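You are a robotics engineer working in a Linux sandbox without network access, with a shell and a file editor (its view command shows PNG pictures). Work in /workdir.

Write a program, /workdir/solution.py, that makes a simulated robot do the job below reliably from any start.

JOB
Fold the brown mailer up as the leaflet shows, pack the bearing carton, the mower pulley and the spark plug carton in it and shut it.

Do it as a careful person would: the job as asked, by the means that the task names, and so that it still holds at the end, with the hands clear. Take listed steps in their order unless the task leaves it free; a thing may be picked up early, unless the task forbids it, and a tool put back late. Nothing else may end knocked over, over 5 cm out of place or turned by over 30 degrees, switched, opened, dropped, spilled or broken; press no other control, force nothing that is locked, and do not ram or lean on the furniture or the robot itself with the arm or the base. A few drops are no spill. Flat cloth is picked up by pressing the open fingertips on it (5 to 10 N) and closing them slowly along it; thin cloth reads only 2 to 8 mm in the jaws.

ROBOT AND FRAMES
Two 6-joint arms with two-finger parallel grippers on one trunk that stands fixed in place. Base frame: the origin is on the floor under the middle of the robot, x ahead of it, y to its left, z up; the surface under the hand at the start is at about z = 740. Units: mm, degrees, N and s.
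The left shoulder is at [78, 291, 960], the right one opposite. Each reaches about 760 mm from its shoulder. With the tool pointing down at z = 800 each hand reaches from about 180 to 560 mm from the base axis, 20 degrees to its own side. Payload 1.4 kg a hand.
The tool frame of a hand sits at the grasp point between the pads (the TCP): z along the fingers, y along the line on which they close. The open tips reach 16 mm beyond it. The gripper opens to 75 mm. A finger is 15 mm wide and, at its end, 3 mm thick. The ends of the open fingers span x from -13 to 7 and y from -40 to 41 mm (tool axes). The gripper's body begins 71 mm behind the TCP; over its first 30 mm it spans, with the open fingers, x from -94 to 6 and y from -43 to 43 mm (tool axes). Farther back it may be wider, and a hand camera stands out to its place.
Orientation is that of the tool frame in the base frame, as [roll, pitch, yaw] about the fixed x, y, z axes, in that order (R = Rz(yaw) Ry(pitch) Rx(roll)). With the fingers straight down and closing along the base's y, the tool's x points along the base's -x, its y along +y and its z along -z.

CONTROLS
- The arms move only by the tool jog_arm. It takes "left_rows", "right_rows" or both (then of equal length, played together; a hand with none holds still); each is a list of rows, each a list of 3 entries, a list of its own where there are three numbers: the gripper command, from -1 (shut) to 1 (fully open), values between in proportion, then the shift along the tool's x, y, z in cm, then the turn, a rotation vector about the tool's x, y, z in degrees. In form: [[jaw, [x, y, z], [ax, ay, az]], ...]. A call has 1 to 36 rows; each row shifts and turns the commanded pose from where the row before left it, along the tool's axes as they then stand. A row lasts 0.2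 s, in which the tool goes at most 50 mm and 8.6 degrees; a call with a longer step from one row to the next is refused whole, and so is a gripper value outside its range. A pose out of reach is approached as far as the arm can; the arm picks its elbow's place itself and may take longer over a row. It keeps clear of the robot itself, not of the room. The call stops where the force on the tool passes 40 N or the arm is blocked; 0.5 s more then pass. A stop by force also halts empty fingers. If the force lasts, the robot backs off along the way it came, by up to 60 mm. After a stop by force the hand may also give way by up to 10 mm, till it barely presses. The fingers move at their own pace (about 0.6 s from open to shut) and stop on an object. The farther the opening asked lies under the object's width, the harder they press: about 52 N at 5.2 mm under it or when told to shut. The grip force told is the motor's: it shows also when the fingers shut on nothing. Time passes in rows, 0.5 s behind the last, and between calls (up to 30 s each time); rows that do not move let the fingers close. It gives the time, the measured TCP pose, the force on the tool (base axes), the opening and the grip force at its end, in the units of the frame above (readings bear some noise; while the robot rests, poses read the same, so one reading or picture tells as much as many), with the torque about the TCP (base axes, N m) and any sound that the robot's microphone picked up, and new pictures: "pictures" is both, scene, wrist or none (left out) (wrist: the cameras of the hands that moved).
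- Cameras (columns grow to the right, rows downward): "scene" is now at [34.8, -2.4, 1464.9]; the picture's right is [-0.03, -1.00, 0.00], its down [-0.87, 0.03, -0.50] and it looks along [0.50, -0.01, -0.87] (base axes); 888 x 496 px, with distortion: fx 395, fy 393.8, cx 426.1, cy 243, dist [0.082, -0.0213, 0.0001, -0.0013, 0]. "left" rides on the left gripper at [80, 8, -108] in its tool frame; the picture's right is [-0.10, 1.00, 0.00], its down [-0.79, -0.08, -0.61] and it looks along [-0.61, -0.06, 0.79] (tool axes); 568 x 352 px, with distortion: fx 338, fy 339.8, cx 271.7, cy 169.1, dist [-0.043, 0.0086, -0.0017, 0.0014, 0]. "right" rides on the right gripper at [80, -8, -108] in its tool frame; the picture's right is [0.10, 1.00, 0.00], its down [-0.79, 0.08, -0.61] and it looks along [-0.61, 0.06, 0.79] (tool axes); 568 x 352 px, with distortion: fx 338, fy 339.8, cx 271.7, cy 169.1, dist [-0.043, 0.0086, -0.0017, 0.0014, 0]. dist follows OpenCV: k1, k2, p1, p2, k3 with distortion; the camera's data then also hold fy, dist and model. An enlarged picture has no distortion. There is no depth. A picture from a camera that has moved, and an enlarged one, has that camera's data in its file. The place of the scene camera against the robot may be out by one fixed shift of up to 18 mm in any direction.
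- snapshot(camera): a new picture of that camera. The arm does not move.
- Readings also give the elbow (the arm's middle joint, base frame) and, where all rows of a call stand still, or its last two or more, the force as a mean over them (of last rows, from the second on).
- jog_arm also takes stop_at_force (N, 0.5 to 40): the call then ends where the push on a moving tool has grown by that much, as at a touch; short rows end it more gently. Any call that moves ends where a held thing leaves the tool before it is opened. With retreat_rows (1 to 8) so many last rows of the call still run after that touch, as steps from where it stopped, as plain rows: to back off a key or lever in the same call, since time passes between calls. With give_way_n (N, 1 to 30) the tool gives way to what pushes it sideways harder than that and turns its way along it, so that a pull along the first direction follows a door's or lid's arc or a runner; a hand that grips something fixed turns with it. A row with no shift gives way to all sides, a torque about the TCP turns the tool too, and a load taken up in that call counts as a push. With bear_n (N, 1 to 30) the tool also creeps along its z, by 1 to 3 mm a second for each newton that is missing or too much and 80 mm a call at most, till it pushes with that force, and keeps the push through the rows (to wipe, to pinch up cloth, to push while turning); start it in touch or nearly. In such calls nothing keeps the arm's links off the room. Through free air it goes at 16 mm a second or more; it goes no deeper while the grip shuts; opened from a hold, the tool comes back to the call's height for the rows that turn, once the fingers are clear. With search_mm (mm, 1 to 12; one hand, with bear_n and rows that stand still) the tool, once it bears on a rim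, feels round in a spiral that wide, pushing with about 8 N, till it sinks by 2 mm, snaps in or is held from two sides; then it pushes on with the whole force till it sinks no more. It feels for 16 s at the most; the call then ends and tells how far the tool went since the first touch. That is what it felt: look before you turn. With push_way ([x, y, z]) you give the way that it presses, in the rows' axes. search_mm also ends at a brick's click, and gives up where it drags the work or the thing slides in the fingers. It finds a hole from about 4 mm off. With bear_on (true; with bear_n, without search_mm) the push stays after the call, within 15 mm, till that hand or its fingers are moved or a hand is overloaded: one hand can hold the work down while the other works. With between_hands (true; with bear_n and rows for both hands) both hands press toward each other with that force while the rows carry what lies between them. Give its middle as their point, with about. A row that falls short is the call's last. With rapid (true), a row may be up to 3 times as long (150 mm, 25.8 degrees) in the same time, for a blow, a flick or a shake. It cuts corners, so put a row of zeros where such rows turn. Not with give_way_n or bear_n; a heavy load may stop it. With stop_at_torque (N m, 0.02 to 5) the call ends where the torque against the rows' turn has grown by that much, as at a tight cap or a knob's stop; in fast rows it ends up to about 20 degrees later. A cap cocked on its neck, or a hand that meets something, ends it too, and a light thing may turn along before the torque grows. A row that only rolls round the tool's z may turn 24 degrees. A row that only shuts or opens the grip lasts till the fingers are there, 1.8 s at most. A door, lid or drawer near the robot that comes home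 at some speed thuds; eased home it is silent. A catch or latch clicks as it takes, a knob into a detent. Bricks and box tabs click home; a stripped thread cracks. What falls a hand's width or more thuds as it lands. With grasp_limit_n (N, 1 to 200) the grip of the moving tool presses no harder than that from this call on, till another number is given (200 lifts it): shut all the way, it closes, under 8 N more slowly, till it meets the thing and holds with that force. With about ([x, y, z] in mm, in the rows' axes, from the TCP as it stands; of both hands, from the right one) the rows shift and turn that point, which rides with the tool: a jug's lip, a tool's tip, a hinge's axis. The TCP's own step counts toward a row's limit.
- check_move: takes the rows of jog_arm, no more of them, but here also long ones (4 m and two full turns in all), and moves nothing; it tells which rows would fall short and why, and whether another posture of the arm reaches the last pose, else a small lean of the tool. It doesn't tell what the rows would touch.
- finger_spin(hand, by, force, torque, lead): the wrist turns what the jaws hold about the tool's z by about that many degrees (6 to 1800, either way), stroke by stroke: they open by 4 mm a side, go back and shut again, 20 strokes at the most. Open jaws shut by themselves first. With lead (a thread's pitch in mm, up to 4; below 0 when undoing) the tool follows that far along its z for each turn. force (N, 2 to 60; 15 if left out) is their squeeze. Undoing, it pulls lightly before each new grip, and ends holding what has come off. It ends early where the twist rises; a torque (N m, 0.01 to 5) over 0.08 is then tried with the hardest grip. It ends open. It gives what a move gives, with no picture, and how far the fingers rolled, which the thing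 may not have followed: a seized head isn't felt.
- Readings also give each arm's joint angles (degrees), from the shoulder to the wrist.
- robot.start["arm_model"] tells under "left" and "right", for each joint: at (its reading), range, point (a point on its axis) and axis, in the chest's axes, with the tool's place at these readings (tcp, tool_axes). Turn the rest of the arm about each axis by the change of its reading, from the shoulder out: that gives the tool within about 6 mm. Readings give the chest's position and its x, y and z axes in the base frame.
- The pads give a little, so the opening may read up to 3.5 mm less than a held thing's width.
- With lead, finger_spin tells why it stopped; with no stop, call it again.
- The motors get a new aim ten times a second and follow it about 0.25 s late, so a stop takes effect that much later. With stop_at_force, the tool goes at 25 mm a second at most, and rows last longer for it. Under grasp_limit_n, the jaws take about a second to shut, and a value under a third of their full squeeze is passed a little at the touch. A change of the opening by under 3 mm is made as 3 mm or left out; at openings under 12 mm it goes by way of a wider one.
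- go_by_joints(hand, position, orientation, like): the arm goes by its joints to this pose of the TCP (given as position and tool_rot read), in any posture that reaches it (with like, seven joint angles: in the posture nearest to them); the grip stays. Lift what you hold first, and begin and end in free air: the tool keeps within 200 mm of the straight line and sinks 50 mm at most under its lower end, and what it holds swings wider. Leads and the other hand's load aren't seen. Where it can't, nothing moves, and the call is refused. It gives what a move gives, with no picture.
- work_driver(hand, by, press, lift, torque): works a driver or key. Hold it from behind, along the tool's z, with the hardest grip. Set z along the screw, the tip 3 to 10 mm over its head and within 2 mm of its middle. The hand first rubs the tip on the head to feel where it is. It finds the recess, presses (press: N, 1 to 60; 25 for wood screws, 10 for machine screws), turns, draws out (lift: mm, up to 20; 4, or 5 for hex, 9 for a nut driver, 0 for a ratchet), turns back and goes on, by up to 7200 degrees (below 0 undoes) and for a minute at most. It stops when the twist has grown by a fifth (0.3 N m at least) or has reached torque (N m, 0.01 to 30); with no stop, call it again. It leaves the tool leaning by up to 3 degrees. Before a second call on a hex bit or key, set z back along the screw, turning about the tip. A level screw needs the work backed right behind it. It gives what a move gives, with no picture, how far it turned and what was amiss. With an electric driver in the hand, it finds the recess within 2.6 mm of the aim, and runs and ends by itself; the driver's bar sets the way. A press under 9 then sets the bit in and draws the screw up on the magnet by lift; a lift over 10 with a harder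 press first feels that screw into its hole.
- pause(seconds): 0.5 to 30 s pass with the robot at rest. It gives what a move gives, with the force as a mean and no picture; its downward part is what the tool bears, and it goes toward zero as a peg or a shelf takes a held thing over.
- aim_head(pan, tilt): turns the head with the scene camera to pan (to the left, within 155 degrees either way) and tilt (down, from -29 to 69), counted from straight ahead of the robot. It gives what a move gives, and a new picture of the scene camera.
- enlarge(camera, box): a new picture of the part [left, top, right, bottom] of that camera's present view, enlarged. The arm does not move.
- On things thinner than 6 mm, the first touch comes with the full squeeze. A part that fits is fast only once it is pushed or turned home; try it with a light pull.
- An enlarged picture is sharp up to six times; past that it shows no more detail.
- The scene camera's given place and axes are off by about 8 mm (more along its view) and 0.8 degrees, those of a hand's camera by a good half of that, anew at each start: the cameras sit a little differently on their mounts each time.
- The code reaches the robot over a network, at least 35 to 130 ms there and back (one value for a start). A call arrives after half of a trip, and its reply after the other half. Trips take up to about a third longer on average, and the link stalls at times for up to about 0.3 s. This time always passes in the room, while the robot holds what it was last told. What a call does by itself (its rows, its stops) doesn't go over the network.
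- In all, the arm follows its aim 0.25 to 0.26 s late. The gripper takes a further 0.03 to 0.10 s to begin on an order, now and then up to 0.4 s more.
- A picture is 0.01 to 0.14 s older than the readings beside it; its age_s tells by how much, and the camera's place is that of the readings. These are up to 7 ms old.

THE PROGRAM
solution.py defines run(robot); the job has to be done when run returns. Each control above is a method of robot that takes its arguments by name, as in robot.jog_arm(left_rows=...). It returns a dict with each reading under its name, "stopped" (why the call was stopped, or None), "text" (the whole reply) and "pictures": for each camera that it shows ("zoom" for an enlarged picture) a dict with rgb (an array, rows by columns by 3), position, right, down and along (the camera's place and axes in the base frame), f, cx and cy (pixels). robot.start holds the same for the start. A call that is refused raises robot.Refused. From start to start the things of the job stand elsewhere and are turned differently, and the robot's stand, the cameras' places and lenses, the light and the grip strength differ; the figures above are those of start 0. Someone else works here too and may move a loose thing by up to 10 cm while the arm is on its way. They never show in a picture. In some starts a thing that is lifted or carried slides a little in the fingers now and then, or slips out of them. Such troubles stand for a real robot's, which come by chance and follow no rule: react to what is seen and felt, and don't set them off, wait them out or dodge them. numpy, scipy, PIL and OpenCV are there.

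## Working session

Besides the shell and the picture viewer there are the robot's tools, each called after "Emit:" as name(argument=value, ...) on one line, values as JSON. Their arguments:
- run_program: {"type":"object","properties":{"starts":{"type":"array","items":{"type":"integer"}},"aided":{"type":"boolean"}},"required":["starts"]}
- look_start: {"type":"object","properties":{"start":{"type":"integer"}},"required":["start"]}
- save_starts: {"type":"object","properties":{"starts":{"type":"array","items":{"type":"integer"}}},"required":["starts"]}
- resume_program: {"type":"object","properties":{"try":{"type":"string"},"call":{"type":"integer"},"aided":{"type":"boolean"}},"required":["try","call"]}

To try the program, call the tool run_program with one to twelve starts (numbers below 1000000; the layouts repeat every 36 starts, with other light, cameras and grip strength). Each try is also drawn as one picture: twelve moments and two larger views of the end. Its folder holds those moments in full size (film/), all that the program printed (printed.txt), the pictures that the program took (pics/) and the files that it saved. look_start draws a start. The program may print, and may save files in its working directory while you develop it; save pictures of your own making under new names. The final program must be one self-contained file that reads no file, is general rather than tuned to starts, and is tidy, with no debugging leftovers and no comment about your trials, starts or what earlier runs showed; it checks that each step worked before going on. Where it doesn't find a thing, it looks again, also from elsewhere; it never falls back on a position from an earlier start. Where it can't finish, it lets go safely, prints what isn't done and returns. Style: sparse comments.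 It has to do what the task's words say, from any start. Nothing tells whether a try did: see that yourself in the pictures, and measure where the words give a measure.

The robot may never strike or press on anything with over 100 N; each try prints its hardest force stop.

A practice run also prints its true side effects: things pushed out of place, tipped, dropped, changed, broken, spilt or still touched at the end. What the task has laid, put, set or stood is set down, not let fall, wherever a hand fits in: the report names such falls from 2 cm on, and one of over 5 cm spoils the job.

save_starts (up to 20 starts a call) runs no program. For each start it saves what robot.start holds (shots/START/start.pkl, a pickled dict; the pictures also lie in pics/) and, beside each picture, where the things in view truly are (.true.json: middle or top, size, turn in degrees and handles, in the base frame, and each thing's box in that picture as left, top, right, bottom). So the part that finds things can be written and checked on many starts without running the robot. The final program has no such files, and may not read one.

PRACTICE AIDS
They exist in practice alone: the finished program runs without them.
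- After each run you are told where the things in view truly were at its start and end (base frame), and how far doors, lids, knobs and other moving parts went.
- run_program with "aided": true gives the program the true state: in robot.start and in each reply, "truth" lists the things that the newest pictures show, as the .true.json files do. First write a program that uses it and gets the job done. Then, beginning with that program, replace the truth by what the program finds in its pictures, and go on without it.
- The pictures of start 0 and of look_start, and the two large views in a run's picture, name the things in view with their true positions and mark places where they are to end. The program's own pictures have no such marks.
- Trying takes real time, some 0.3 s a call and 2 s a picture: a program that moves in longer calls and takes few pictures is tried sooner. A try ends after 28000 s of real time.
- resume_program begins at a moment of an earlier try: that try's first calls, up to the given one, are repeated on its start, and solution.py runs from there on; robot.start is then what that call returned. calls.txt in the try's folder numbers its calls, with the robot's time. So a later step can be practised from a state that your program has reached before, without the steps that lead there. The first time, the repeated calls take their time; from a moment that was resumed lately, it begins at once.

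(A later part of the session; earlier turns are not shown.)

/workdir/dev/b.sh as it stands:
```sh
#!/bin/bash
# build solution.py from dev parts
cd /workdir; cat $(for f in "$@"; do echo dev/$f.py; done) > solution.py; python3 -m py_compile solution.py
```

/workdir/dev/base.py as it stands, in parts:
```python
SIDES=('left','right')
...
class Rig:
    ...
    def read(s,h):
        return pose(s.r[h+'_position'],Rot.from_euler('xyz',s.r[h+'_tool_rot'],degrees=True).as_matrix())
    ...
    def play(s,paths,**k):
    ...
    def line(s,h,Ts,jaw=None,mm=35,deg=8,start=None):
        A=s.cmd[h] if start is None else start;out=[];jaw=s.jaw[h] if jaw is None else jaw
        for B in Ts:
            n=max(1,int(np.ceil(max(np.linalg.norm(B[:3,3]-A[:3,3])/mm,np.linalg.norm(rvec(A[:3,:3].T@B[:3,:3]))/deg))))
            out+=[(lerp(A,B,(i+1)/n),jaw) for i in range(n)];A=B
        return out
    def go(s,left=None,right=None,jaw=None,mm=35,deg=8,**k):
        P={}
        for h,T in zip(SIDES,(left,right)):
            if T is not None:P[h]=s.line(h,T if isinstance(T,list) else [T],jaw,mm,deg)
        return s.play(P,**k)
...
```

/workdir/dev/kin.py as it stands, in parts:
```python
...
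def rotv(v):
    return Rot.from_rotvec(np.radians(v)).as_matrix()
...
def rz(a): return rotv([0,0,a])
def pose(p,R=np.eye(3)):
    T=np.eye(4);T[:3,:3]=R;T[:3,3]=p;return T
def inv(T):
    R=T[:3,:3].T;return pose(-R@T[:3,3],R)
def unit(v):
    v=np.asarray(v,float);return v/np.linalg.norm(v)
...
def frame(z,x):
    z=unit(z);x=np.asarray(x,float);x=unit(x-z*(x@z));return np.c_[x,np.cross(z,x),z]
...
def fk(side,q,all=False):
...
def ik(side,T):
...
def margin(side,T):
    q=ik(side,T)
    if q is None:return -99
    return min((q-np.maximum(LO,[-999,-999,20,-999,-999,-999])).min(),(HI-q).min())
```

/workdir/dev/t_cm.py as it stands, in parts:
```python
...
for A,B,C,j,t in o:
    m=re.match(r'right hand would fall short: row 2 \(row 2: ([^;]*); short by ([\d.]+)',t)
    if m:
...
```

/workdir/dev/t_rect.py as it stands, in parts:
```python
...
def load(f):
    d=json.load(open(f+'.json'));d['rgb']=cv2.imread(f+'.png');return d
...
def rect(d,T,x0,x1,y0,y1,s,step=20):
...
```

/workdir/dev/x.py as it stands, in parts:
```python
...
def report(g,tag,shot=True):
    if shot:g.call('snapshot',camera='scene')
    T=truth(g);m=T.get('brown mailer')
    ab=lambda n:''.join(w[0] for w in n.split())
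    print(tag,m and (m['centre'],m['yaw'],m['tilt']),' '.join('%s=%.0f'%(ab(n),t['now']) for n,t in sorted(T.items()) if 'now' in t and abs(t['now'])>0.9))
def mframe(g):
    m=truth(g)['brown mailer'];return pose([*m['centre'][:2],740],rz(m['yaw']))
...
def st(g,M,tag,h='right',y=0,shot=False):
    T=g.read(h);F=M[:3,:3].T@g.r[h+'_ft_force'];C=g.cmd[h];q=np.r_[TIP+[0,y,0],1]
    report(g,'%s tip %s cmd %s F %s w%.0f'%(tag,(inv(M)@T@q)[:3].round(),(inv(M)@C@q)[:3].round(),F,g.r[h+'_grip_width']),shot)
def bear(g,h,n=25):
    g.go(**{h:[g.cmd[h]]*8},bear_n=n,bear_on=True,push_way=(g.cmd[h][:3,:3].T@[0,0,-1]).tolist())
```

```bash
cd /workdir; cat > dev/t_cm2.py <<'E'
import sys;sys.path.insert(0,'dev')
from t_cm import *
arm=[a for a in arm if ik('right',a[1]) is not None];free=[a for a in free if ik('right',a[1]) is not None]
def pre(L):
    o={}
    for k,h in enumerate(('left','right')):
        o[h]=(np.array([a[k] for a in L]),np.array([fk(h,ik(h,a[k]),True)[1] for a in L]))
    return o
PA,PF=pre(arm),pre(free)
def S(o,h,x):
    T,P=o[h];n=(len(x)-4)//3;c=x[4:].reshape(n,3)
    q=np.einsum('nij,kj->nki',T[:,:3,:3],np.c_[c[:,0],0*c[:,0],c[:,1]])+T[:,None,:3,3]
    t=np.linspace(0,1,8)[None,:,None]
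    fa=P[:,1:2]*(1-t)+P[:,2:3]*t
    return np.concatenate([q,P[:,2:3],P[:,3:4],fa,(P[:,2:3]+P[:,3:4])/2],1),np.r_[c[:,2],x[0],x[1],[x[2]]*8,x[3]]
def D(o,x):
    a,ra=S(o,'left',x);b,rb=S(o,'right',x)
    return (np.linalg.norm(a[:,:,None]-b[:,None],axis=3)-ra[:,None]-rb[None]).reshape(len(a),-1).min(1)
rng=np.random.default_rng(0);best=[]
for it in range(14):
    x0=np.r_[45,55,40,45,-44,-130,55,-44,-80,55,-30,-40,35,0,0,20,80,-110,25,30,-100,30.]+rng.normal(0,10,22)
    r=least_squares(lambda x:np.r_[D(PA,x),np.minimum(0,D(PF,x)),(x-x0)*.03],x0,loss='soft_l1',f_scale=3,max_nfev=60)
    best.append((r.cost,r.x))
best.sort(key=lambda b:b[0])
for c,x in best[:3]:print(round(c),x.round(0).tolist(),np.percentile(D(PA,x),[2,10,25,50,75,90,98]).round(0),np.sort(D(PF,x))[:5].round(0))
x=best[0][1];e=D(PA,x)
for j0 in(-1,1):
  for j1 in(-1,1):print(j0,j1,np.mean([v for v,a in zip(e,arm) if a[2]==[j0,j1]]).round(1))
print(sorted({round(float(np.linalg.norm(a[1][1,3]-a[0][1,3])),0) for a in arm})[:60])
E
time python3 dev/t_cm2.py
```

```text
4522 [68.0, 70.0, 9.0, 43.0, -52.0, -162.0, 20.0, -35.0, -122.0, 25.0, -63.0, -25.0, 25.0, 4.0, 30.0, 11.0, 101.0, -118.0, -6.0, 17.0, -139.0, 12.0] [-26. -13.  -8.   2.  10.  21.  55.] [-29. -21. -21. -16. -10.]
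4582 [32.0, 70.0, 32.0, 36.0, -44.0, -122.0, 58.0, -86.0, -194.0, 39.0, -83.0, 66.0, -35.0, -39.0, -22.0, 22.0, 233.0, -139.0, -4.0, -72.0, -182.0, -91.0] [-22. -15.  -7.   1.  10.  23.  57.] [-30. -28. -20. -19.  -9.]
4813 [69.0, 71.0, 8.0, 23.0, -39.0, -76.0, 42.0, -141.0, -157.0, -91.0, -33.0, 34.0, -6.0, 41.0, 105.0, 6.0, 120.0, -102.0, -18.0, -96.0, -102.0, -22.0] [-26. -16.  -9.   1.  10.  27.  53.] [-27. -12. -11.  -7.  -7.]
-1 -1 -2.1
-1 1 3.7
1 -1 4.8
1 1 7.2
[3.0, 4.0, 5.0, 7.0, 8.0, 9.0, 11.0, 12.0, 13.0, 14.0, 15.0, 17.0, 18.0, 19.0, 20.0, 22.0, 23.0, 26.0, 28.0, 31.0, 34.0, 35.0, 37.0, 38.0, 40.0, 42.0, 43.0, 44.0, 45.0, 48.0, 49.0, 50.0, 51.0, 52.0, 53.0, 54.0, 55.0, 58.0, 59.0, 60.0, 61.0, 63.0, 65.0, 67.0, 69.0, 71.0, 75.0, 76.0, 77.0, 78.0, 81.0, 83.0, 87.0, 91.0, 93.0, 94.0, 97.0, 101.0, 104.0, 106.0]
real	0m39.206s
user	0m32.344s
sys	0m7.056s
```

```bash
cd /workdir; python3 dev/t_rect.py; python3 - <<'E'
import sys;sys.path.insert(0,'dev')
from t_rect import *
d=load('runs/004_start0/pics/002_zoom');T=pose([388,-12,743],rz(-94))
cv2.imwrite('pics/m.png',rect(d,T,-280,280,-160,350,2,0))
E
```

```text
[[61.3, 322.3], [52.7, 324.0], [-81.3, 323.3], [-95.0, 322.0], [-105.7, 315.0], [-109.7, 308.3], [-111.3, 300.3], [-111.7, 262.7], [-116.7, 260.7], [-118.0, 254.7], [-171.0, 235.7], [-174.3, 232.3], [-174.0, 187.7], [-167.0, 175.3], [-154.3, 157.3], [-144.7, 147.0], [-134.3, 139.3], [-125.7, 135.3], [-117.0, 134.0], [-116.3, 132.3], [-122.7, 132.0], [-125.3, 129.0], [-163.0, 126.0], [-185.0, 114.0], [-187.0, 111.0], [-187.0, 71.0], [-183.0, 67.0], [-125.3, 67.0], [-124.0, 65.3], [-125.0, 64.0], [-137.7, 65.3], [-192.7, 65.3], [-195.7, 64.3], [-196.3, 61.3], [-266.7, 57.3], [-267.7, 55.7], [-267.7, 45.7], [-270.7, 40.7], [-270.7, 21.3], [-267.3, 17.3], [-267.3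, -25.3], [-270.7, -28.7], [-270.7, -49.7], [-267.3, -53.0], [-267.0, -65.3], [-196.3, -68.0], [-195.0, -72.3], [-135.3, -72.3], [-128.0, -70.7], [-124.7, -71.7], [-124.7, -74.0], [-183.0, -74.0], [-187.3, -78.3], [-187.0, -119.7], [-162.0, -133.7], [-125.3, -136.3], [-124.0, -138.3], [-28.7, -138.0], [-27.0, -132.7], [-22.3, -128.0], [-16.7, -127.0], [-12.3, -128.3], [-8.0, -132.7], [-6.0, -138.0], [89.3, -138.0], [90.7, -135.7], [126.3, -133.3], [151.0, -120.7], [152.7, -117.7], [152.7, -79.7], [152.0, -76.3], [149.0, -73.3], [90.3, -73.3], [90.0, -71.0], [93.3, -70.0], [105.0, -71.7], [161.0, -71.7], [162.0, -67.0], [233.3, -63.3], [233.7, -51.0], [236.7, -48.3], [236.7, -26.7], [233.3, -23.7], [233.3, 20.0], [236.3, 23.0], [235.7, 30.7], [236.7, 33.7], [235.7, 36.7], [236.7, 39.3], [236.0, 45.0], [233.3, 47.3], [233.3, 58.0], [232.3, 59.3], [220.7, 60.7], [162.0, 62.3], [160.7, 66.3], [89.3, 65.3], [90.3, 67.7], [147.3, 67.7], [152.0, 72.3], [152.3, 112.7], [151.3, 114.7], [126.7, 128.0], [95.0, 129.7], [90.0, 130.7], [88.7, 132.7], [83.0, 132.3], [81.3, 133.3], [82.0, 135.0], [90.7, 136.3], [99.3, 140.3], [109.0, 147.7], [121.3, 161.3], [131.7, 176.3], [139.3, 190.7], [139.3, 232.3], [138.3, 235.7], [134.3, 238.0], [84.0, 255.0], [82.0, 256.7], [81.0, 262.3], [76.7, 263.3], [76.0, 265.0], [76.0, 302.3], [75.0, 307.7], [69.7, 317.0]]
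hole [[-122.0, -24.7], [-118.0, -26.0], [-118.7, -52.7], [-123.0, -52.0]]
hole [[84.0, -24.0], [88.0, -24.7], [87.0, -52.3], [83.0, -50.3]]
hole [[-122.3, 45.7], [-118.3, 45.3], [-118.0, 19.0], [-120.3, 18.0], [-123.0, 19.7]]
hole [[87.0, 47.0], [88.0, 20.3], [83.7, 18.7], [83.3, 46.3]]
```

View /workdir/pics/m.png

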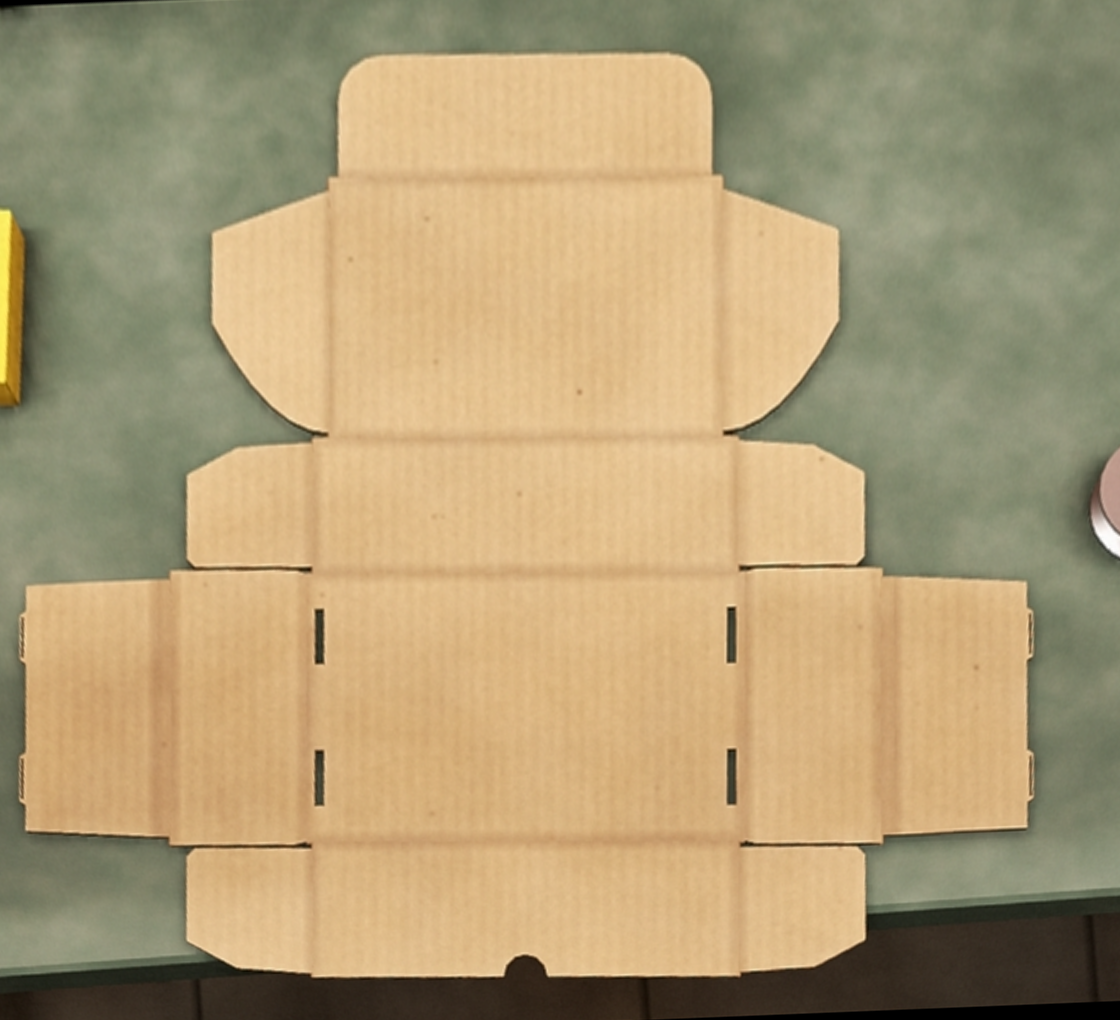

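```bash
cd /workdir; cat > dev/model.py <<'E'
def sind(a):return np.sin(np.radians(a))
def cosd(a):return np.cos(np.radians(a))
def about(p,R):
    p=np.array(p,float);return pose(p-R@p,R)
def _sym(half):return half+[(-u,v) for u,v in half[::-1]]
def _flip(poly,su,sv=1):return [(su*u,sv*v) for u,v in poly]
_EAR=[(105,70),(163,70),(167.3,74.4),(167.3,115.5),(142,129.3),(105,132)]
_WING=[(97,136.3),(106.5,137.6),(115,141.6),(124.6,148.9),(136.8,162.4),(147,177.2),(154.6,191.4),(154.6,235.5),(97,256)]
_INNER=[(182.1,-64),(247.3,-60.7),(247.3,-50),(250.5,-47),(250.5,-23),(247.3,-20.5),(247.3,20.5),(250.5,23),(250.5,47),(247.3,50),(247.3,60.7),(182.1,64)]
# name: (parent, hinge point, hinge axis, outline on the flat blank)
PANELS={'base':(None,None,None,_sym([(108.2,-66.5),(108.2,66.5)])),
 'front':('base',(0,-66.5),(-1,0),_sym([(3,-122.5),(8,-126),(11,-133.2),(105,-133.2),(105,-66.5)])),
 'back':('base',(0,66.5),(1,0),_sym([(105,66.5),(105,133.2)])),
 'lid':('back',(0,133.2),(1,0),_sym([(97,133.2),(97,263)])),
 'tuck':('lid',(0,263),(1,0),_sym([(92.3,263),(92.3,301),(90.5,310),(86,316.5),(79,321),(70,322.7)]))}
for _n,_s in (('L',-1),('R',1)):
    PANELS.update({'fear'+_n:('front',(_s*105,0),(0,-_s),_flip(_EAR,_s,-1)),'bear'+_n:('back',(_s*105,0),(0,-_s),_flip(_EAR,_s)),
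     'wing'+_n:('lid',(_s*97,0),(0,-_s),_flip(_WING,_s)),
     'outer'+_n:('base',(_s*108.2,0),(0,-_s),_flip([(108.2,-67.5),(175.3,-67.5),(175.3,67.5),(108.2,67.5)],_s)),
     'top'+_n:('outer'+_n,(_s*175.3,0),(0,-_s),_flip([(175.3,-64.3),(182.1,-64),(182.1,64),(175.3,64.3)],_s)),
     'inner'+_n:('top'+_n,(_s*182.1,0),(0,-_s),_flip(_INNER,_s))})
def hinge(n,a):
    _,p,ax,_=PANELS[n];return about([*p,1.5],rotv(np.array([*ax,0])*a))
def place(n,ang):
    par=PANELS[n][0]
    return np.eye(4) if par is None else place(par,ang)@hinge(n,ang.get(n,0))
E
cat > dev/clear.py <<'E'
import sys,os;D=os.path.dirname(os.path.abspath(__file__))
exec(open(D+'/kin.py').read());exec(open(D+'/model.py').read())
import cv2
from scipy.spatial import cKDTree
def boxpts(x0,x1,y0,y1,z0,z1,st=7):
    g=[np.linspace(a,b,max(2,int(abs(b-a)/st)+2)) for a,b in((x0,x1),(y0,y1),(z0,z1))]
    return np.stack(np.meshgrid(*g),-1).reshape(-1,3)
def ball(c,r):
    k=np.arange(70)+.5;z=1-2*k/70;a=k*2.39996;s=np.sqrt(1-z*z);return c+r*np.c_[s*np.cos(a),s*np.sin(a),z]
def hand(h,T,jaw):
    w=(jaw+1)*18.75;o={}
    for s,n in((1,'f+'),(-1,'f-')):
        P=[]
        for d in list(range(0,30,3))+list(range(30,88,6)):
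            x0=np.interp(d,[0,30,70,87],[-1,-31,-70,-94]);t=np.interp(d,[0,30,70,87],[3,9,27,20])
            P+=[[x,s*(w+y),16-d] for x in np.linspace(x0,7,int((7-x0)/5)+2) for y in (0,t*np.interp(x,[x0,x0+.5*(7-x0),7],[.5,1,1]))]
        o[n]=np.array(P)
    o['body']=boxpts(-94,6,-45,45,-101,-68,10)
    o['motor']=np.array([[-44+30*cosd(a),30*sind(a),z] for a in range(0,360,30) for z in range(-170,-100,10)])
    sg=1 if h=='left' else -1
    o['cam']=np.vstack([boxpts(72,100,sg*8-13,sg*8+13,-134,-102),boxpts(0,80,-9,9,-115,-97)])
    o={k:v@T[:3,:3].T+T[:3,3] for k,v in o.items()}
    q=ik(h,T)
    if q is not None:
        P=fk(h,q,True)[1]
        o['wrist']=np.vstack([ball(P[3],48),ball(P[2],48)]);o['arm']=np.vstack([ball(p,38) for p in np.linspace(P[2],P[1],6)[1:]])
    return o
def polydist(poly,Q):
    A=np.array(poly,float);B=np.roll(A,-1,0);E=B-A;d=Q[:,None,:2]-A
    t=np.clip((d*E).sum(2)/(E*E).sum(1),0,1);e=np.linalg.norm(d-t[...,None]*E,axis=2).min(1)
    y=Q[:,1:2];cr=((A[:,1]>y)!=(B[:,1]>y))&(Q[:,:1]<A[:,0]+(y-A[:,1])*E[:,0]/np.where(E[:,1]==0,1e-9,E[:,1]))
    e=np.where(cr.sum(1)%2==1,0,e)
    return np.hypot(e,Q[:,2]-1.5)-1.5
def check(tag,M,ang,lim=10,**hs):
    out=[];H={}
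    for h,(T,j) in hs.items():
        T=M@T;H[h]=P=hand(h,T,j);m=margin(h,T);s=[]
        for part,X in P.items():
            Y=X@inv(M)[:3,:3].T+inv(M)[:3,3]
            if Y[:,2].min()<lim:s.append('%s/table %.0f'%(part,Y[:,2].min()))
            for n in PANELS:
                I=inv(place(n,ang));d=polydist(PANELS[n][3],Y@I[:3,:3].T+I[:3,3]).min()
                if d<lim and not(place(n,ang)[2,2]>.999 and abs(place(n,ang)[2,3])<1):s.append('%s/%s %.0f'%(part,n,d))
            c=np.linalg.norm(np.maximum(0,np.c_[X[:,0]-155,X[:,2]-895]),axis=1).min()
            if c<25 and part!='arm':s.append('%s/CHEST %.0f'%(part,c))
        out.append('%s m%.0f %s'%(h[0].upper(),m,', '.join(s)))
    if len(H)==2:
        d=cKDTree(np.vstack(list(H['left'].values()))).query(np.vstack(list(H['right'].values())))[0].min()
        out.append('arms %.0f'%d)
    print(tag,' | '.join(out))
def draw(M,ang,views=((-60,25),(0,5),(-90,5)),S=380,**hs):
    ims=[]
    for az,el in views:
        f=-np.array([cosd(el)*cosd(az),cosd(el)*sind(az),sind(el)]);r=unit(np.cross(f,[0,0,1]));d=np.cross(f,r);k=S/560
        pr=lambda X:np.c_[(X-[0,20,110])@r*k+S/2,(X-[0,20,110])@d*k+S/2]
        im=np.full((S,S,3),255,np.uint8);items=[]
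        for n in PANELS:
            T=place(n,ang);X=np.c_[PANELS[n][3],np.full(len(PANELS[n][3]),1.5)]@T[:3,:3].T+T[:3,3]
            cv2.polylines(im,[pr(X).astype(np.int32)],True,(30,90,170),1,cv2.LINE_AA)
        for h,(T,j) in hs.items():
            for part,X in hand(h,M@T,j).items():
                Y=X@inv(M)[:3,:3].T+inv(M)[:3,3];o=im.copy()
                cv2.fillPoly(o,[cv2.convexHull(pr(Y).astype(np.int32))],(200,60,0) if h=='left' else (0,130,0));im=cv2.addWeighted(im,.7,o,.3,0)
        ims.append(im)
    return np.hstack(ims)
TIP=np.array([2,0,16.])
def tl(p,z,x,y=0):
    R=frame(z,x);return pose(np.array(p,float)-R@(TIP+[0,y,0]),R)
def mir(T):return np.diag([-1.,1,1,1])@T@np.diag([1.,-1,1,1])
def work(x,y=0,yaw=-90):return pose([x,y,740],rz(yaw))
E
cat > /tmp/c1.py <<'E'
exec(open('/workdir/dev/clear.py').read().replace("os.path.dirname(os.path.abspath(__file__))","'/workdir/dev'"))
M=work(362,-49,-91)
R=lambda p,t=12,f=0:tl(p,[-sind(t),sind(f),-cosd(t)],[0,-1,0],-37.5)
check('022',M,{'bearR':112},left=(tl([-50,0,3],[sind(10),0,-cosd(10)],[0,-1,0]),-1),right=(R([82,98,40],10),1))
import pickle,re
e=[]
for A,B,C,j,t in pickle.load(open('/workdir/runs/023_start7/cm.pkl','rb'))[:200]:
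    m=re.match(r'right hand would fall short: row 2 \(row 2: ([^;]*); short by ([\d.]+)',t)
    if m and 'other' in m[1]:
        T=C.copy();T[:3,3]+=unit(B[:3,3]-C[:3,3])*float(m[2])
        e.append(cKDTree(np.vstack(list(hand('left',A,j[0]).values()))).query(np.vstack(list(hand('right',T,j[1]).values())))[0].min())
print(np.percentile(e,[2,10,25,50,75,90,98]).round())
for x in (330,390):
  M=work(x);print(x)
  for th,ph,f in ((16,35,20),(30,30,20),(50,25,20),(70,15,20),(90,10,10),(120,0,0),(150,-10,0),(175,-20,0)):
    a={'back':th,'wingR':ph}
    G=place('wingR',a)@tl([122,213,1.5],[-cosd(f),sind(f),0],[0,-1,0])
    hs=dict(right=(G,-.9))
    if th<=90:hs['left']=(tl([-50,-10,3],[sind(25),0,-cosd(25)],[0,-1,0]),-1)
    check(th,M,a,**hs);print('    ',None if ik('right',M@G) is None else ik('right',M@G).round())
E
python3 /tmp/c1.py
```

```text
022 L m50 f+/table 2, f-/table 3 | R m34 f-/bearR -1 | arms 20
[ 0.  0.  1.  1.  7. 30. 43.]
330
16 R m41 f+/wingR 0, f-/wingR 0 | L m57 f+/table 2, f-/table 3 | arms 198
     [  4.  47. 109. -27.  43.  30.]
30 R m35 f+/wingR 0, f-/wingR 0 | L m57 f+/table 2, f-/table 3 | arms 186
     [  3.  45. 121. -53.  38.  32.]
50 R m-2 f+/wingR 0, f-/wingR 0 | L m57 f+/table 2, f-/table 3 | arms 173
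     [  2.  47. 132. -90.  33.  36.]
70 R m-47 f+/wingR 0, f-/wingR 0, cam/table 9 | L m57 f+/table 2, f+/lid 9, f+/wingL 9, f-/table 3, body/back 5, body/lid 5, body/bearL 0, body/wingL 4 | arms 169
     [  -0.   61.  129. -135.   25.   52.]
90 R m-63 f+/wingR 0, f-/wingR 0 | L m57 f+/table 2, f+/back 0, f+/lid -1, f+/bearL 8, f+/wingL -1, f-/table 3, f-/back 0, f-/lid -1, body/back 2, body/lid -0, body/bearL -0, body/wingL -0, motor/lid 3, motor/wingL -1, wrist/lid 1, wrist/wingL 4 | arms 171
     [  -1.   59.  134. -151.   13.   48.]
120 R m-32 f+/wingR 0, f-/wingR 0
     [ -1.  47. 123. 100.   1. 150.]
150 R m-60 f+/wingR 0, f-/wingR 0, body/CHEST 19
     [ -0.  34. 146.  31.  10. 178.]
175 R m-53 f+/wingR 0, f+/CHEST 6, f-/wingR 0, f-/CHEST 8, body/table 9, body/CHEST 0, motor/CHEST 24, wrist/CHEST 5
     [   3.   45.  163.  -31.   20. -171.]
390
16 R m40 f+/wingR 0, f-/wingR 0 | L m65 f+/table 2, f-/table 3 | arms 198
     [  3.  56.  89. -16.  42.  29.]
30 R m36 f+/wingR 0, f-/wingR 0 | L m65 f+/table 2, f-/table 3 | arms 186
     [  2.  52. 103. -42.  38.  32.]
50 R m9 f+/wingR 0, f-/wingR 0 | L m65 f+/table 2, f-/table 3 | arms 173
     [  2.  52. 117. -79.  33.  36.]
70 R m-34 f+/wingR 0, f-/wingR 0, cam/table 9 | L m65 f+/table 2, f+/lid 9, f+/wingL 9, f-/table 3, body/back 5, body/lid 5, body/bearL 0, body/wingL 4 | arms 169
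     [  -0.   63.  114. -122.   25.   52.]
90 R m-50 f+/wingR 0, f-/wingR 0 | L m65 f+/table 2, f+/back 0, f+/lid -1, f+/bearL 8, f+/wingL -1, f-/table 3, f-/back 0, f-/lid -1, body/back 2, body/lid -0, body/bearL -0, body/wingL -0, motor/lid 3, motor/wingL -1, wrist/lid 1, wrist/wingL 4 | arms 171
     [  -1.   60.  119. -138.   13.   48.]
120 R m-32 f+/wingR 0, f-/wingR 0
     [ -1.  54. 106. 110.   1. 150.]
150 R m-61 f+/wingR 0, f-/wingR 0
     [ -0.  39. 131.  41.  10. 179.]
175 R m-55 f+/wingR 0, f-/wingR 0, body/table 9
     [   2.   42.  149.  -12.   20. -173.]
```

```bash
cd /workdir
sed -i "1s|.*|import sys,os;D='/workdir/dev'|" dev/clear.py
cat > /tmp/c1.py <<'E'
exec(open('/workdir/dev/clear.py').read())
R=lambda p,t=12,f=0:tl(p,[-sind(t)*cosd(f),sind(f),-cosd(t)*cosd(f)],[0,-1,0],-37.5)
for x in (370,400):
  M=work(x);print(x)
  for f in (15,25,35):
    check('lift%d'%f,M,{},right=(R([150,213,0],12,f),1),left=(mir(R([150,213,0],12,f)),1));print('   ',ik('right',M@R([110,213,45],12,f)))
  for th,ph,f in ((0,40,25),(30,35,15),(60,30,-10),(85,25,-30),(110,18,-30),(135,8,-30),(150,0,-30),(165,-10,-30),(172,-12,-30)):
    a={'back':th,'wingR':ph}
    G=place('wingR',a)@tl([122,208,1.5],[-cosd(f),sind(f),0],[0,-1,0])
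    hs=dict(right=(G,-.9))
    if th<=90:hs['left']=(tl([-40,-35,3],[sind(20),0,-cosd(20)],[-1,0,0]),-1)
    print(None if ik('right',M@G) is None else ik('right',M@G).round(),end=' ');check(th,M,a,**hs)
E
python3 /tmp/c1.py | sed 's/f+\/wingR 0, f-\/wingR 0//; s/f+\/table [0-9], f-\/table [0-9]//'
```

```text
370
lift15 R m23 f-/table -2 | L m23 f+/table -2 | arms 130
    None
lift25 R m49 f-/table -3 | L m49 f+/table -3 | arms 128
    [21.11229467 57.95756327 59.80343623 34.70651429 88.65010701 24.11265174]
lift35 R m66 f-/table -3 | L m66 f+/table -3 | arms 125
    [22.63034998 49.72806393 79.02452513 14.65266794 93.64100589 25.22211446]
[ 5. 59. 86. -4. 49. 32.] 0 R m47  | L m61  | arms 162
[  4.  45. 107. -30.  41.  24.] 30 R m39  | L m61  | arms 175
[  5.  30. 112.  -8.  35. -10.] 60 R m33  | L m61  | arms 146
[ 10.  13. 124.   2.  44. -35.] 85 R m42  | L m61  | arms 114
[ 12.   2. 155. -35.  44. -45.] 110 R m20 
[ 15.  26. 175. -88.  44. -63.] 135 R m0 , wrist/CHEST 5
[  17.   61.  176. -127.   46.  -78.] 150 R m-39 , body/CHEST 14, motor/CHEST 17, wrist/CHEST 0
[  21.   85.  171. -145.   50.  -95.] 165 R m-57 , body/CHEST 0, motor/CHEST 0, wrist/CHEST 0
[  23.   96.  165. -153.   53. -100.] 172 R m-65 f+/wingR 0, f+/CHEST 21, f-/wingR 0, f-/CHEST 23, body/table 4, body/CHEST 0, motor/CHEST 0, wrist/CHEST 0
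400
lift15 R m-99 f-/table -2 | L m-99 f+/table -2 | arms 130
    None
lift25 R m33 f-/table -3 | L m33 f+/table -3 | arms 128
    [19.98821635 68.20375862 39.86944028 44.42232861 88.13073073 23.11535944]
lift35 R m55 f-/table -3 | L m55 f+/table -3 | arms 125
    [21.36316517 56.24440973 66.64374589 20.4591174  92.88503747 24.20346528]
[ 5. 64. 73.  3. 49. 32.] 0 R m47  | L m66  | arms 162
[  4.  50.  98. -25.  41.  23.] 30 R m39  | L m66  | arms 175
[  4.  35. 103.  -4.  34. -11.] 60 R m32  | L m66  | arms 146
[  9.  19. 117.   4.  44. -36.] 85 R m42  | L m66  | arms 114
[ 11.   8. 148. -33.  43. -46.] 110 R m27 
[ 13.  25. 168. -79.  42. -64.] 135 R m7 , wrist/CHEST 18
[  14.   50.  171. -109.   43.  -80.] 150 R m-21 , wrist/CHEST 0
[  17.   72.  168. -128.   47.  -97.] 165 R m-40 , wrist/CHEST 0
[  18.   85.  163. -138.   49. -102.] 172 R m-50 , body/table 4, motor/CHEST 18, wrist/CHEST 0
```

```bash
cd /workdir; cat > /tmp/c1.py <<'E'
exec(open('/workdir/dev/clear.py').read())
for x,y,yaw,r in ((400,0,-90,205),(400,60,-90,205),(400,0,-110,205),(400,60,-110,205),(400,0,-70,205)):
  M=work(x,y,yaw);print(x,y,yaw)
  for f in (-45,-30,-15,0,15):
    s=''
    for th in (60,80,100,120,135,150,165):
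        b=(-99,0)
        for ph in range(-25,41,5):
            G=M@place('wingR',{'back':th,'wingR':ph})@tl([122,r,1.5],[-cosd(f),sind(f),0],[0,-1,0])
            q=ik('right',G)
            if q is None:continue
            P=np.array(fk('right',q,True)[1][2:]);m=margin('right',G)
            m=min(m,P[:,2].min()-795,np.linalg.norm(np.maximum(0,np.c_[P[:,0]-155,P[:,2]-895]),axis=1).min()-55)
            b=max(b,(round(m),ph))
        s+=' %d:(%d,%d)'%(th,*b)
    print('  f',f,s)
E
python3 /tmp/c1.py
```

```text
400 0 -90
  f -45  60:(22,40) 80:(62,40) 100:(52,15) 120:(36,-5) 135:(23,-20) 150:(9,-25) 165:(-46,-25)
  f -30  60:(50,40) 80:(55,40) 100:(39,20) 120:(32,-5) 135:(21,-10) 150:(10,-20) 165:(-25,-25)
  f -15  60:(45,40) 80:(42,35) 100:(27,25) 120:(19,10) 135:(16,-5) 150:(12,-5) 165:(-6,-15)
  f 0  60:(44,40) 80:(19,25) 100:(-9,5) 120:(-32,0) 135:(-17,0) 150:(-3,0) 165:(-6,0)
  f 15  60:(14,40) 80:(-25,40) 100:(-61,35) 120:(-50,-20) 135:(-27,-20) 150:(-14,-10) 165:(-4,-5)
400 60 -90
  f -45  60:(20,40) 80:(65,40) 100:(56,15) 120:(44,-10) 135:(30,-20) 150:(16,-25) 165:(-46,-25)
  f -30  60:(54,40) 80:(59,40) 100:(44,15) 120:(38,-10) 135:(27,-15) 150:(18,-25) 165:(-28,-25)
  f -15  60:(51,40) 80:(46,35) 100:(32,15) 120:(26,5) 135:(24,-10) 150:(19,-15) 165:(2,-25)
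  f 0  60:(50,40) 80:(20,15) 100:(6,0) 120:(4,-5) 135:(6,-5) 150:(9,-10) 165:(3,-10)
  f 15  60:(15,40) 80:(-20,40) 100:(-51,25) 120:(-52,-25) 135:(-31,-15) 150:(-12,-10) 165:(0,-5)
400 0 -110
  f -45  60:(49,40) 80:(58,20) 100:(52,-15) 120:(36,-25) 135:(19,-25) 150:(-11,-25) 165:(-55,10)
  f -30  60:(60,40) 80:(45,15) 100:(37,-5) 120:(33,-25) 135:(16,-25) 150:(-1,-25) 165:(-55,-10)
  f -15  60:(46,30) 80:(32,15) 100:(24,0) 120:(27,-20) 135:(17,-25) 150:(4,-25) 165:(-35,-25)
  f 0  60:(30,35) 80:(1,10) 100:(7,-10) 120:(10,-10) 135:(17,-20) 150:(11,-25) 165:(-29,-25)
  f 15  60:(-2,40) 80:(-42,40) 100:(-66,10) 120:(-30,-25) 135:(-43,-15) 150:(6,-15) 165:(-6,-20)
400 60 -110
  f -45  60:(52,40) 80:(62,20) 100:(56,-15) 120:(42,-25) 135:(29,-25) 150:(-11,-25) 165:(-55,25)
  f -30  60:(65,40) 80:(47,15) 100:(43,-10) 120:(36,-25) 135:(22,-25) 150:(-1,-25) 165:(-55,10)
  f -15  60:(48,25) 80:(36,10) 100:(30,-5) 120:(34,-25) 135:(20,-25) 150:(10,-25) 165:(-37,-25)
  f 0  60:(33,40) 80:(3,40) 100:(12,-15) 120:(18,-20) 135:(22,-25) 150:(13,-25) 165:(-34,-25)
  f 15  60:(1,40) 80:(-34,40) 100:(-53,0) 120:(-38,-25) 135:(7,-25) 150:(18,-25) 165:(3,-25)
400 0 -70
  f -45  60:(-99,0) 80:(42,40) 100:(53,40) 120:(39,15) 135:(25,10) 150:(16,0) 165:(-2,-10)
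  f -30  60:(-99,0) 80:(42,40) 100:(39,40) 120:(27,30) 135:(17,20) 150:(11,10) 165:(-4,0)
  f -15  60:(36,40) 80:(32,40) 100:(28,40) 120:(5,20) 135:(-56,15) 150:(-21,10) 165:(-8,0)
  f 0  60:(29,40) 80:(25,40) 100:(-20,35) 120:(-48,0) 135:(-31,-10) 150:(-19,-10) 165:(-7,-10)
  f 15  60:(28,40) 80:(-14,40) 100:(-57,40) 120:(-78,5) 135:(-61,-5) 150:(-34,-25) 165:(-15,-25)
```

```bash
cd /workdir; python3 - <<'E'
import re
s=open('dev/x.py').read()
for name in ('sind','cosd'):s=re.sub(r'def %s\(.*\n'%name,'',s)
s=s.replace("def about(p,R):\n    p=np.array(p,float);return pose(p-R@p,R)\n","")
open('dev/x.py','w').write(s)
E
cat > dev/ops.py <<'E'
def lean(t,f=0):return [-sind(t)*cosd(f),sind(f),-cosd(t)*cosd(f)]
R=lambda p,t=12,f=0:tl(p,lean(t,f),[0,-1,0],-37.5)
def both(g,M,Ts,**k):g.go(left=[M@mir(T) for T in Ts],right=[M@T for T in Ts],**k)
def edge_cmd(a,r,N,Ft=1.5):
    F=np.array([-N*cosd(a)-Ft*sind(a),-N*sind(a)+Ft*cosd(a)])/[.27,.45]
    return r*cosd(a)+F[0],r*sind(a)+F[1]+3
def lift_pair(g,M,c,r,v,N=8,t=12,f=0,top=60):
    e=c+r
    def P(a):
        x,w=edge_cmd(a,r,N);return R([c+x,v,w],t,f)
    both(g,M,[R([e+15,v,70],t,f),R([e+15,v,20],t,f)],jaw=1)
    both(g,M,[R([e+12,v,-4],t,f),R([e-N/.27,v,-4],t,f)]+[P(a) for a in range(0,top+1,5)],mm=7);report(g,'up')
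    both(g,M,[R([c+r*cosd(top-5)+8,v,r*sind(top-5)-5],t,f),R([e+15,v,45],t,f),R([e+15,v,60],t,f)],mm=10);report(g,'pair')
def drag(g,M,W):
    P=lambda w:tl([80,0,w],lean(20,10),[0,-1,0])
    both(g,M,[P(80),P(25)],jaw=-1);both(g,M,[P(-8)],mm=8)
    q=np.r_[TIP,1];tips=lambda:np.array([(g.read(h)@q)[:2] for h in SIDES]);a=tips()
    D=W@inv(M);goal=a@D[:2,:2].T+D[:2,3]
    g.go(left=W@mir(P(-8)),right=W@P(-8),mm=12,deg=3)
    e=goal-tips();print('drag err',e.ravel())
    g.go(left=pose([*e[0],0])@g.cmd['left'],right=pose([*e[1],0])@g.cmd['right'],mm=6);print('drag err',(goal-tips()).ravel())
    g.go(**{h:[pose([*(g.read(h)[:2,3]-g.cmd[h][:2,3]),z])@g.cmd[h] for z in (12,70)] for h in SIDES},mm=15);report(g,'dragged')
E
cat > dev/e6.py <<'E'
def run(robot):
    g=Rig(robot);M=mframe(g)
    drag(g,M,pose([400,0,740],rz(-90)));M=mframe(g)
    # front wall, direct
    H=lambda w:M@tl([-25,35,w],lean(-22),[-1,0,0])
    B=lambda v,w,t=12:M@tl([25,v,w],[0,sind(t),-cosd(t)],[1,0,0],-37.5)
    print('pad',(B(0,0)@[0,37.5,16,1])[:3],M[:3,3])
    g.play({'left':g.line('left',[H(70),H(20)],0.4),'right':g.line('right',[B(-148,70),B(-148,20)],1)})
    g.go(left=H(0),right=B(-146,-4),mm=7);bear(g,'left',28);report(g,'held');M=mframe(g)
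    def P(a):
        x,w=edge_cmd(a,66.7,7.5,2.5);return B(-66.5-x,w)
    g.go(right=B(-133-28,-4) if 0 else B(-133+28,-4),mm=7);st(g,M,'push',y=-37.5,shot=True)
    g.go(right=[P(a) for a in range(0,51,5)],mm=7,pictures='both');st(g,M,'up',y=-37.5)
    g.go(right=[B(-125,45),B(-148,45)],mm=10);report(g,'rel')
    g.go(left=H(80),right=B(-148,100));M=mframe(g)
    lift_pair(g,M,97,57.6,213,N=8,f=30)
E
cat > /tmp/c1.py <<'E'
exec(open('/workdir/dev/clear.py').read())
def lean(t,f=0):return [-sind(t)*cosd(f),sind(f),-cosd(t)*cosd(f)]
M=work(400)
H=lambda w:tl([-25,35,w],lean(-22),[-1,0,0])
B=lambda v,w,t=12:tl([25,v,w],[0,sind(t),-cosd(t)],[1,0,0],-37.5)
print((B(0,0)@[0,37.5,16,1])[:3])
for v,w in ((-148,0),(-133,0),(-105,40),(-85,45)):check(v,M,{},left=(H(3),.4),right=(B(v,w),1))
E
python3 /tmp/c1.py
```

```text
[ 23.         -73.36107006 -15.59337681]
-148 L m56 f+/table 1, f-/table 1 | R m57 f+/table -16, f+/CHEST 0, f-/table 0, body/CHEST 0, motor/CHEST 0, cam/CHEST 24, wrist/CHEST 0 | arms 121
-133 L m56 f+/table 1, f-/table 1 | R m58 f+/table -16, f+/CHEST 0, f-/table 0, body/CHEST 7, motor/CHEST 10, wrist/CHEST 0 | arms 106
-105 L m56 f+/table 1, f-/table 1 | R m57  | arms 77
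-85 L m56 f+/table 1, f-/table 1 | R m55  | arms 64
```

```bash
cd /workdir; sed -i 's/\[1,0,0\],-37.5)/[1,0,0],37.5)/' /tmp/c1.py dev/e6.py; python3 /tmp/c1.py; sed -i "s/B(-133-28,-4) if 0 else //; s/st(g,M,'push',y=-37.5/st(g,M,'push',y=37.5/; s/st(g,M,'up',y=-37.5/st(g,M,'up',y=37.5/; /print('pad'/d" dev/e6.py
```

```text
[2.30000000e+01 2.66453526e-15 0.00000000e+00]
-148 L m56 f+/table 1, f-/table 1 | R m61 f+/table -1 | arms 48
-133 L m56 f+/table 1, f-/table 1 | R m60 f+/table -1 | arms 34
-105 L m56 f+/table 1, f-/table 1 | R m51  | arms 11
-85 L m56 f+/table 1, f-/table 1 | R m49  | arms 0
```

```bash
cd /workdir; cat > /tmp/c1.py <<'E'
exec(open('/workdir/dev/clear.py').read())
def lean(t,f=0):return [-sind(t)*cosd(f),sind(f),-cosd(t)*cosd(f)]
M=work(400)
for hu,ht,hx,j in ((-30,-30,[-1,0,0],.4),(-30,-35,[0,-1,0],-1),(-30,-35,[-1,-1,0],-1),(-30,-25,[0,-1,0],-1)):
  for pu,po in ((25,0),(25,20),(45,20)):
    H=lambda w:tl([hu,40,w],lean(ht),hx)
    B=lambda v,w,t=12:tl([pu,v,w],[-sind(po),sind(t)*cosd(po),-cosd(t)*cosd(po)],[1,0,0],37.5)
    check((hu,ht,hx,pu,po),M,{},left=(H(3),j),right=(B(-100,45),1))
E
python3 /tmp/c1.py | sed 's/f+\/table [0-9], f-\/table [0-9]//'
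```

```text
(-30, -30, [-1, 0, 0], 25, 0) L m62  | R m50  | arms 11
(-30, -30, [-1, 0, 0], 25, 20) L m62  | R m56  | arms 17
(-30, -30, [-1, 0, 0], 45, 20) L m62  | R m52  | arms 25
(-30, -35, [0, -1, 0], 25, 0) L m56  | R m50  | arms 39
(-30, -35, [0, -1, 0], 25, 20) L m56  | R m56  | arms 79
(-30, -35, [0, -1, 0], 45, 20) L m56  | R m52  | arms 91
(-30, -35, [-1, -1, 0], 25, 0) L m57 f+/table -0, f-/table 1 | R m50  | arms 46
(-30, -35, [-1, -1, 0], 25, 20) L m57 f+/table -0, f-/table 1 | R m56  | arms 68
(-30, -35, [-1, -1, 0], 45, 20) L m57 f+/table -0, f-/table 1 | R m52  | arms 82
(-30, -25, [0, -1, 0], 25, 0) L m53  | R m50  | arms 16
(-30, -25, [0, -1, 0], 25, 20) L m53  | R m56  | arms 59
(-30, -25, [0, -1, 0], 45, 20) L m53  | R m52  | arms 76
```

```bash
cd /workdir; python3 - <<'E'
s=open('dev/e6.py').read()
s=s.replace("tl([-25,35,w],lean(-22),[-1,0,0])","tl([-10,30,w],lean(-30),[0,-1,0])").replace("tl([25,v,w],[0,sind(t),-cosd(t)]","tl([22,v,w],[-sind(20),sind(t)*cosd(20),-cosd(t)*cosd(20)]").replace("H(20)],0.4)","H(20)],-1)")
open('dev/e6.py','w').write(s)
E
dev/b.sh kin model base x ops e6
```

```text
(no output)
```

Emit:
run_program(starts=[7], aided=true)

```text
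start 7: the program ran to its end; ended at 39 s after 22 calls; force stops 1, the hardest at 40 N; side effects: none; picture: runs/024_start7/film.png
truly, at the start (base frame, mm): brown mailer middle [367.0, -46.0, 741.0], turned -90.0 degrees; bearing carton middle [418.0, 270.0, 748.0], turned 34.0 degrees; brown mailer inside top [371.0, -46.0, 743.0], turned -90.0 degrees; mower pulley middle [452.0, -342.0, 748.0], turned -23.0 degrees; spark plug carton middle [492.0, 403.0, 749.0], turned -170.0 degrees; brown mailer left inner wall middle [368.0, 169.0, 741.0], turned to 0.0 degrees (shut 90.0, open 0.0); brown mailer right front ear middle [268.0, -180.0, 741.0], turned to -0.0 degrees (shut 90.0, open 0.0); brown mailer right outer wall middle [367.0, -188.0, 741.0], turned to 0.0 degrees (shut 90.0, open 0.0); brown mailer front wall middle [268.0, -45.0, 741.0], turned to 0.0 degrees (shut 90.0, open 0.0); brown mailer left wall top middle [368.0, 133.0, 741.0], turned to 0.0 degrees (shut 90.0, open 0.0); brown mailer right wall top middle [366.0, -225.0, 741.0], turned to 0.0 degrees (shut 90.0, open 0.0); brown mailer left outer wall middle [368.0, 96.0, 741.0], turned to 0.0 degrees (shut 90.0, open 0.0); brown mailer left front ear middle [269.0, 90.0, 741.0], turned to -0.0 degrees (shut 90.0, open 0.0); brown mailer right inner wall middle [366.0, -261.0, 741.0], turned to 0.0 degrees (shut 90.0, open 0.0); brown mailer right back ear middle [465.0, -181.0, 741.0], turned to 0.0 degrees (shut 90.0, open 0.0); brown mailer back wall middle [467.0, -46.0, 741.0], turned to -0.0 degrees (shut 90.0, open 0.0)
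truly, at the end (base frame, mm): brown mailer middle [428.0, -12.0, 742.0], turned -93.0 degrees; bearing carton middle [419.0, 276.0, 748.0], turned 35.0 degrees; brown mailer inside top [432.0, -12.0, 743.0], turned -93.0 degrees; mower pulley middle [452.0, -342.0, 748.0], turned -23.0 degrees; spark plug carton middle [492.0, 403.0, 749.0], turned -170.0 degrees; brown mailer right lid wing middle [622.0, -144.0, 742.0], turned to -0.0 degrees (shut 90.0, open 0.0); brown mailer left lid wing middle [633.0, 100.0, 742.0], turned to 0.0 degrees (shut 90.0, open 0.0); brown mailer right back ear middle [520.0, -152.0, 742.0], turned to 0.0 degrees (shut 90.0, open 0.0); brown mailer left back ear middle [533.0, 118.0, 742.0], turned to 0.0 degrees (shut 90.0, open 0.0); brown mailer lid middle [626.0, -22.0, 742.0], turned to 0.0 degrees (shut 90.0, open 0.0); brown mailer back wall middle [528.0, -17.0, 742.0], turned to -0.0 degrees (shut 90.0, open 0.0); brown mailer tuck flap middle [721.0, -26.0, 742.0], turned to -0.0 degrees (shut 90.0, open 0.0); brown mailer left outer wall middle [435.0, 130.0, 742.0], turned to -0.0 degrees (shut 90.0, open 0.0); brown mailer right outer wall middle [421.0, -154.0, 742.0], turned to 0.0 degrees (shut 90.0, open 0.0); brown mailer right wall top middle [420.0, -191.0, 742.0], turned to 0.0 degrees (shut 90.0, open 0.0); brown mailer left wall top middle [437.0, 166.0, 742.0], turned to 0.0 degrees (shut 90.0, open 0.0)
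truly, parts that move: brown mailer left inner wall turns from 90 (shut) to 0 (open) degrees: 0 at the start, 0 to 0 on the way, 0 at the end; brown mailer right front ear turns from 90 (shut) to 0 (open) degrees: -0 at the start, -0 to -0 on the way, 0 at the end; brown mailer right outer wall turns from 90 (shut) to 0 (open) degrees: 0 at the start, 0 to 0 on the way, 0 at the end; brown mailer front wall turns from 90 (shut) to 0 (open) degrees: 0 at the start, 0 to 0.1 on the way, 0.1 at the end; brown mailer left wall top turns from 90 (shut) to 0 (open) degrees: 0 at the start, 0 to 0 on the way, 0 at the end; brown mailer right wall top turns from 90 (shut) to 0 (open) degrees: 0 at the start, 0 to 0 on the way, 0 at the end; brown mailer left outer wall turns from 90 (shut) to 0 (open) degrees: 0 at the start, 0 to 0.1 on the way, -0 at the end; brown mailer left front ear turns from 90 (shut) to 0 (open) degrees: -0 at the start, -0 to -0 on the way, 0 at the end
drag err [ 0.9  9.8 11.2  9.7]
drag err [-3.6  2.   2.7  0.7]
dragged ([393.0, -10.0, 741.0], -92.0, 0) 
held ([399.0, -23.0, 741.0], -92.0, 0) 
push tip [  14. -139.    3.] cmd [  22. -105.   -4.] F [-1.1 -6.7  6.4] w75 ([404.0, -30.0, 741.0], -92.0, 0) 
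up tip [ 22. -88.  43.] cmd [ 22. -84.  45.] F [ 0.3  0.4 -0.9] w75 ([407.0, -32.0, 741.0], -91.0, 0) 
rel ([407.0, -32.0, 741.0], -91.0, 0) 
   >> stopped in row 10 (left hand): the force on the tool passed its limit at 40 N (the readings are from after the stop); the commanded pose is now the measured one
STOP stopped in row 10 (left hand): the force on the tool passed its limit at 40 N (the readings are from after the stop); the commanded pose is now the measured one
up ([428.0, -12.0, 742.0], -93.0, 0) 
pair ([428.0, -12.0, 742.0], -93.0, 0)
```

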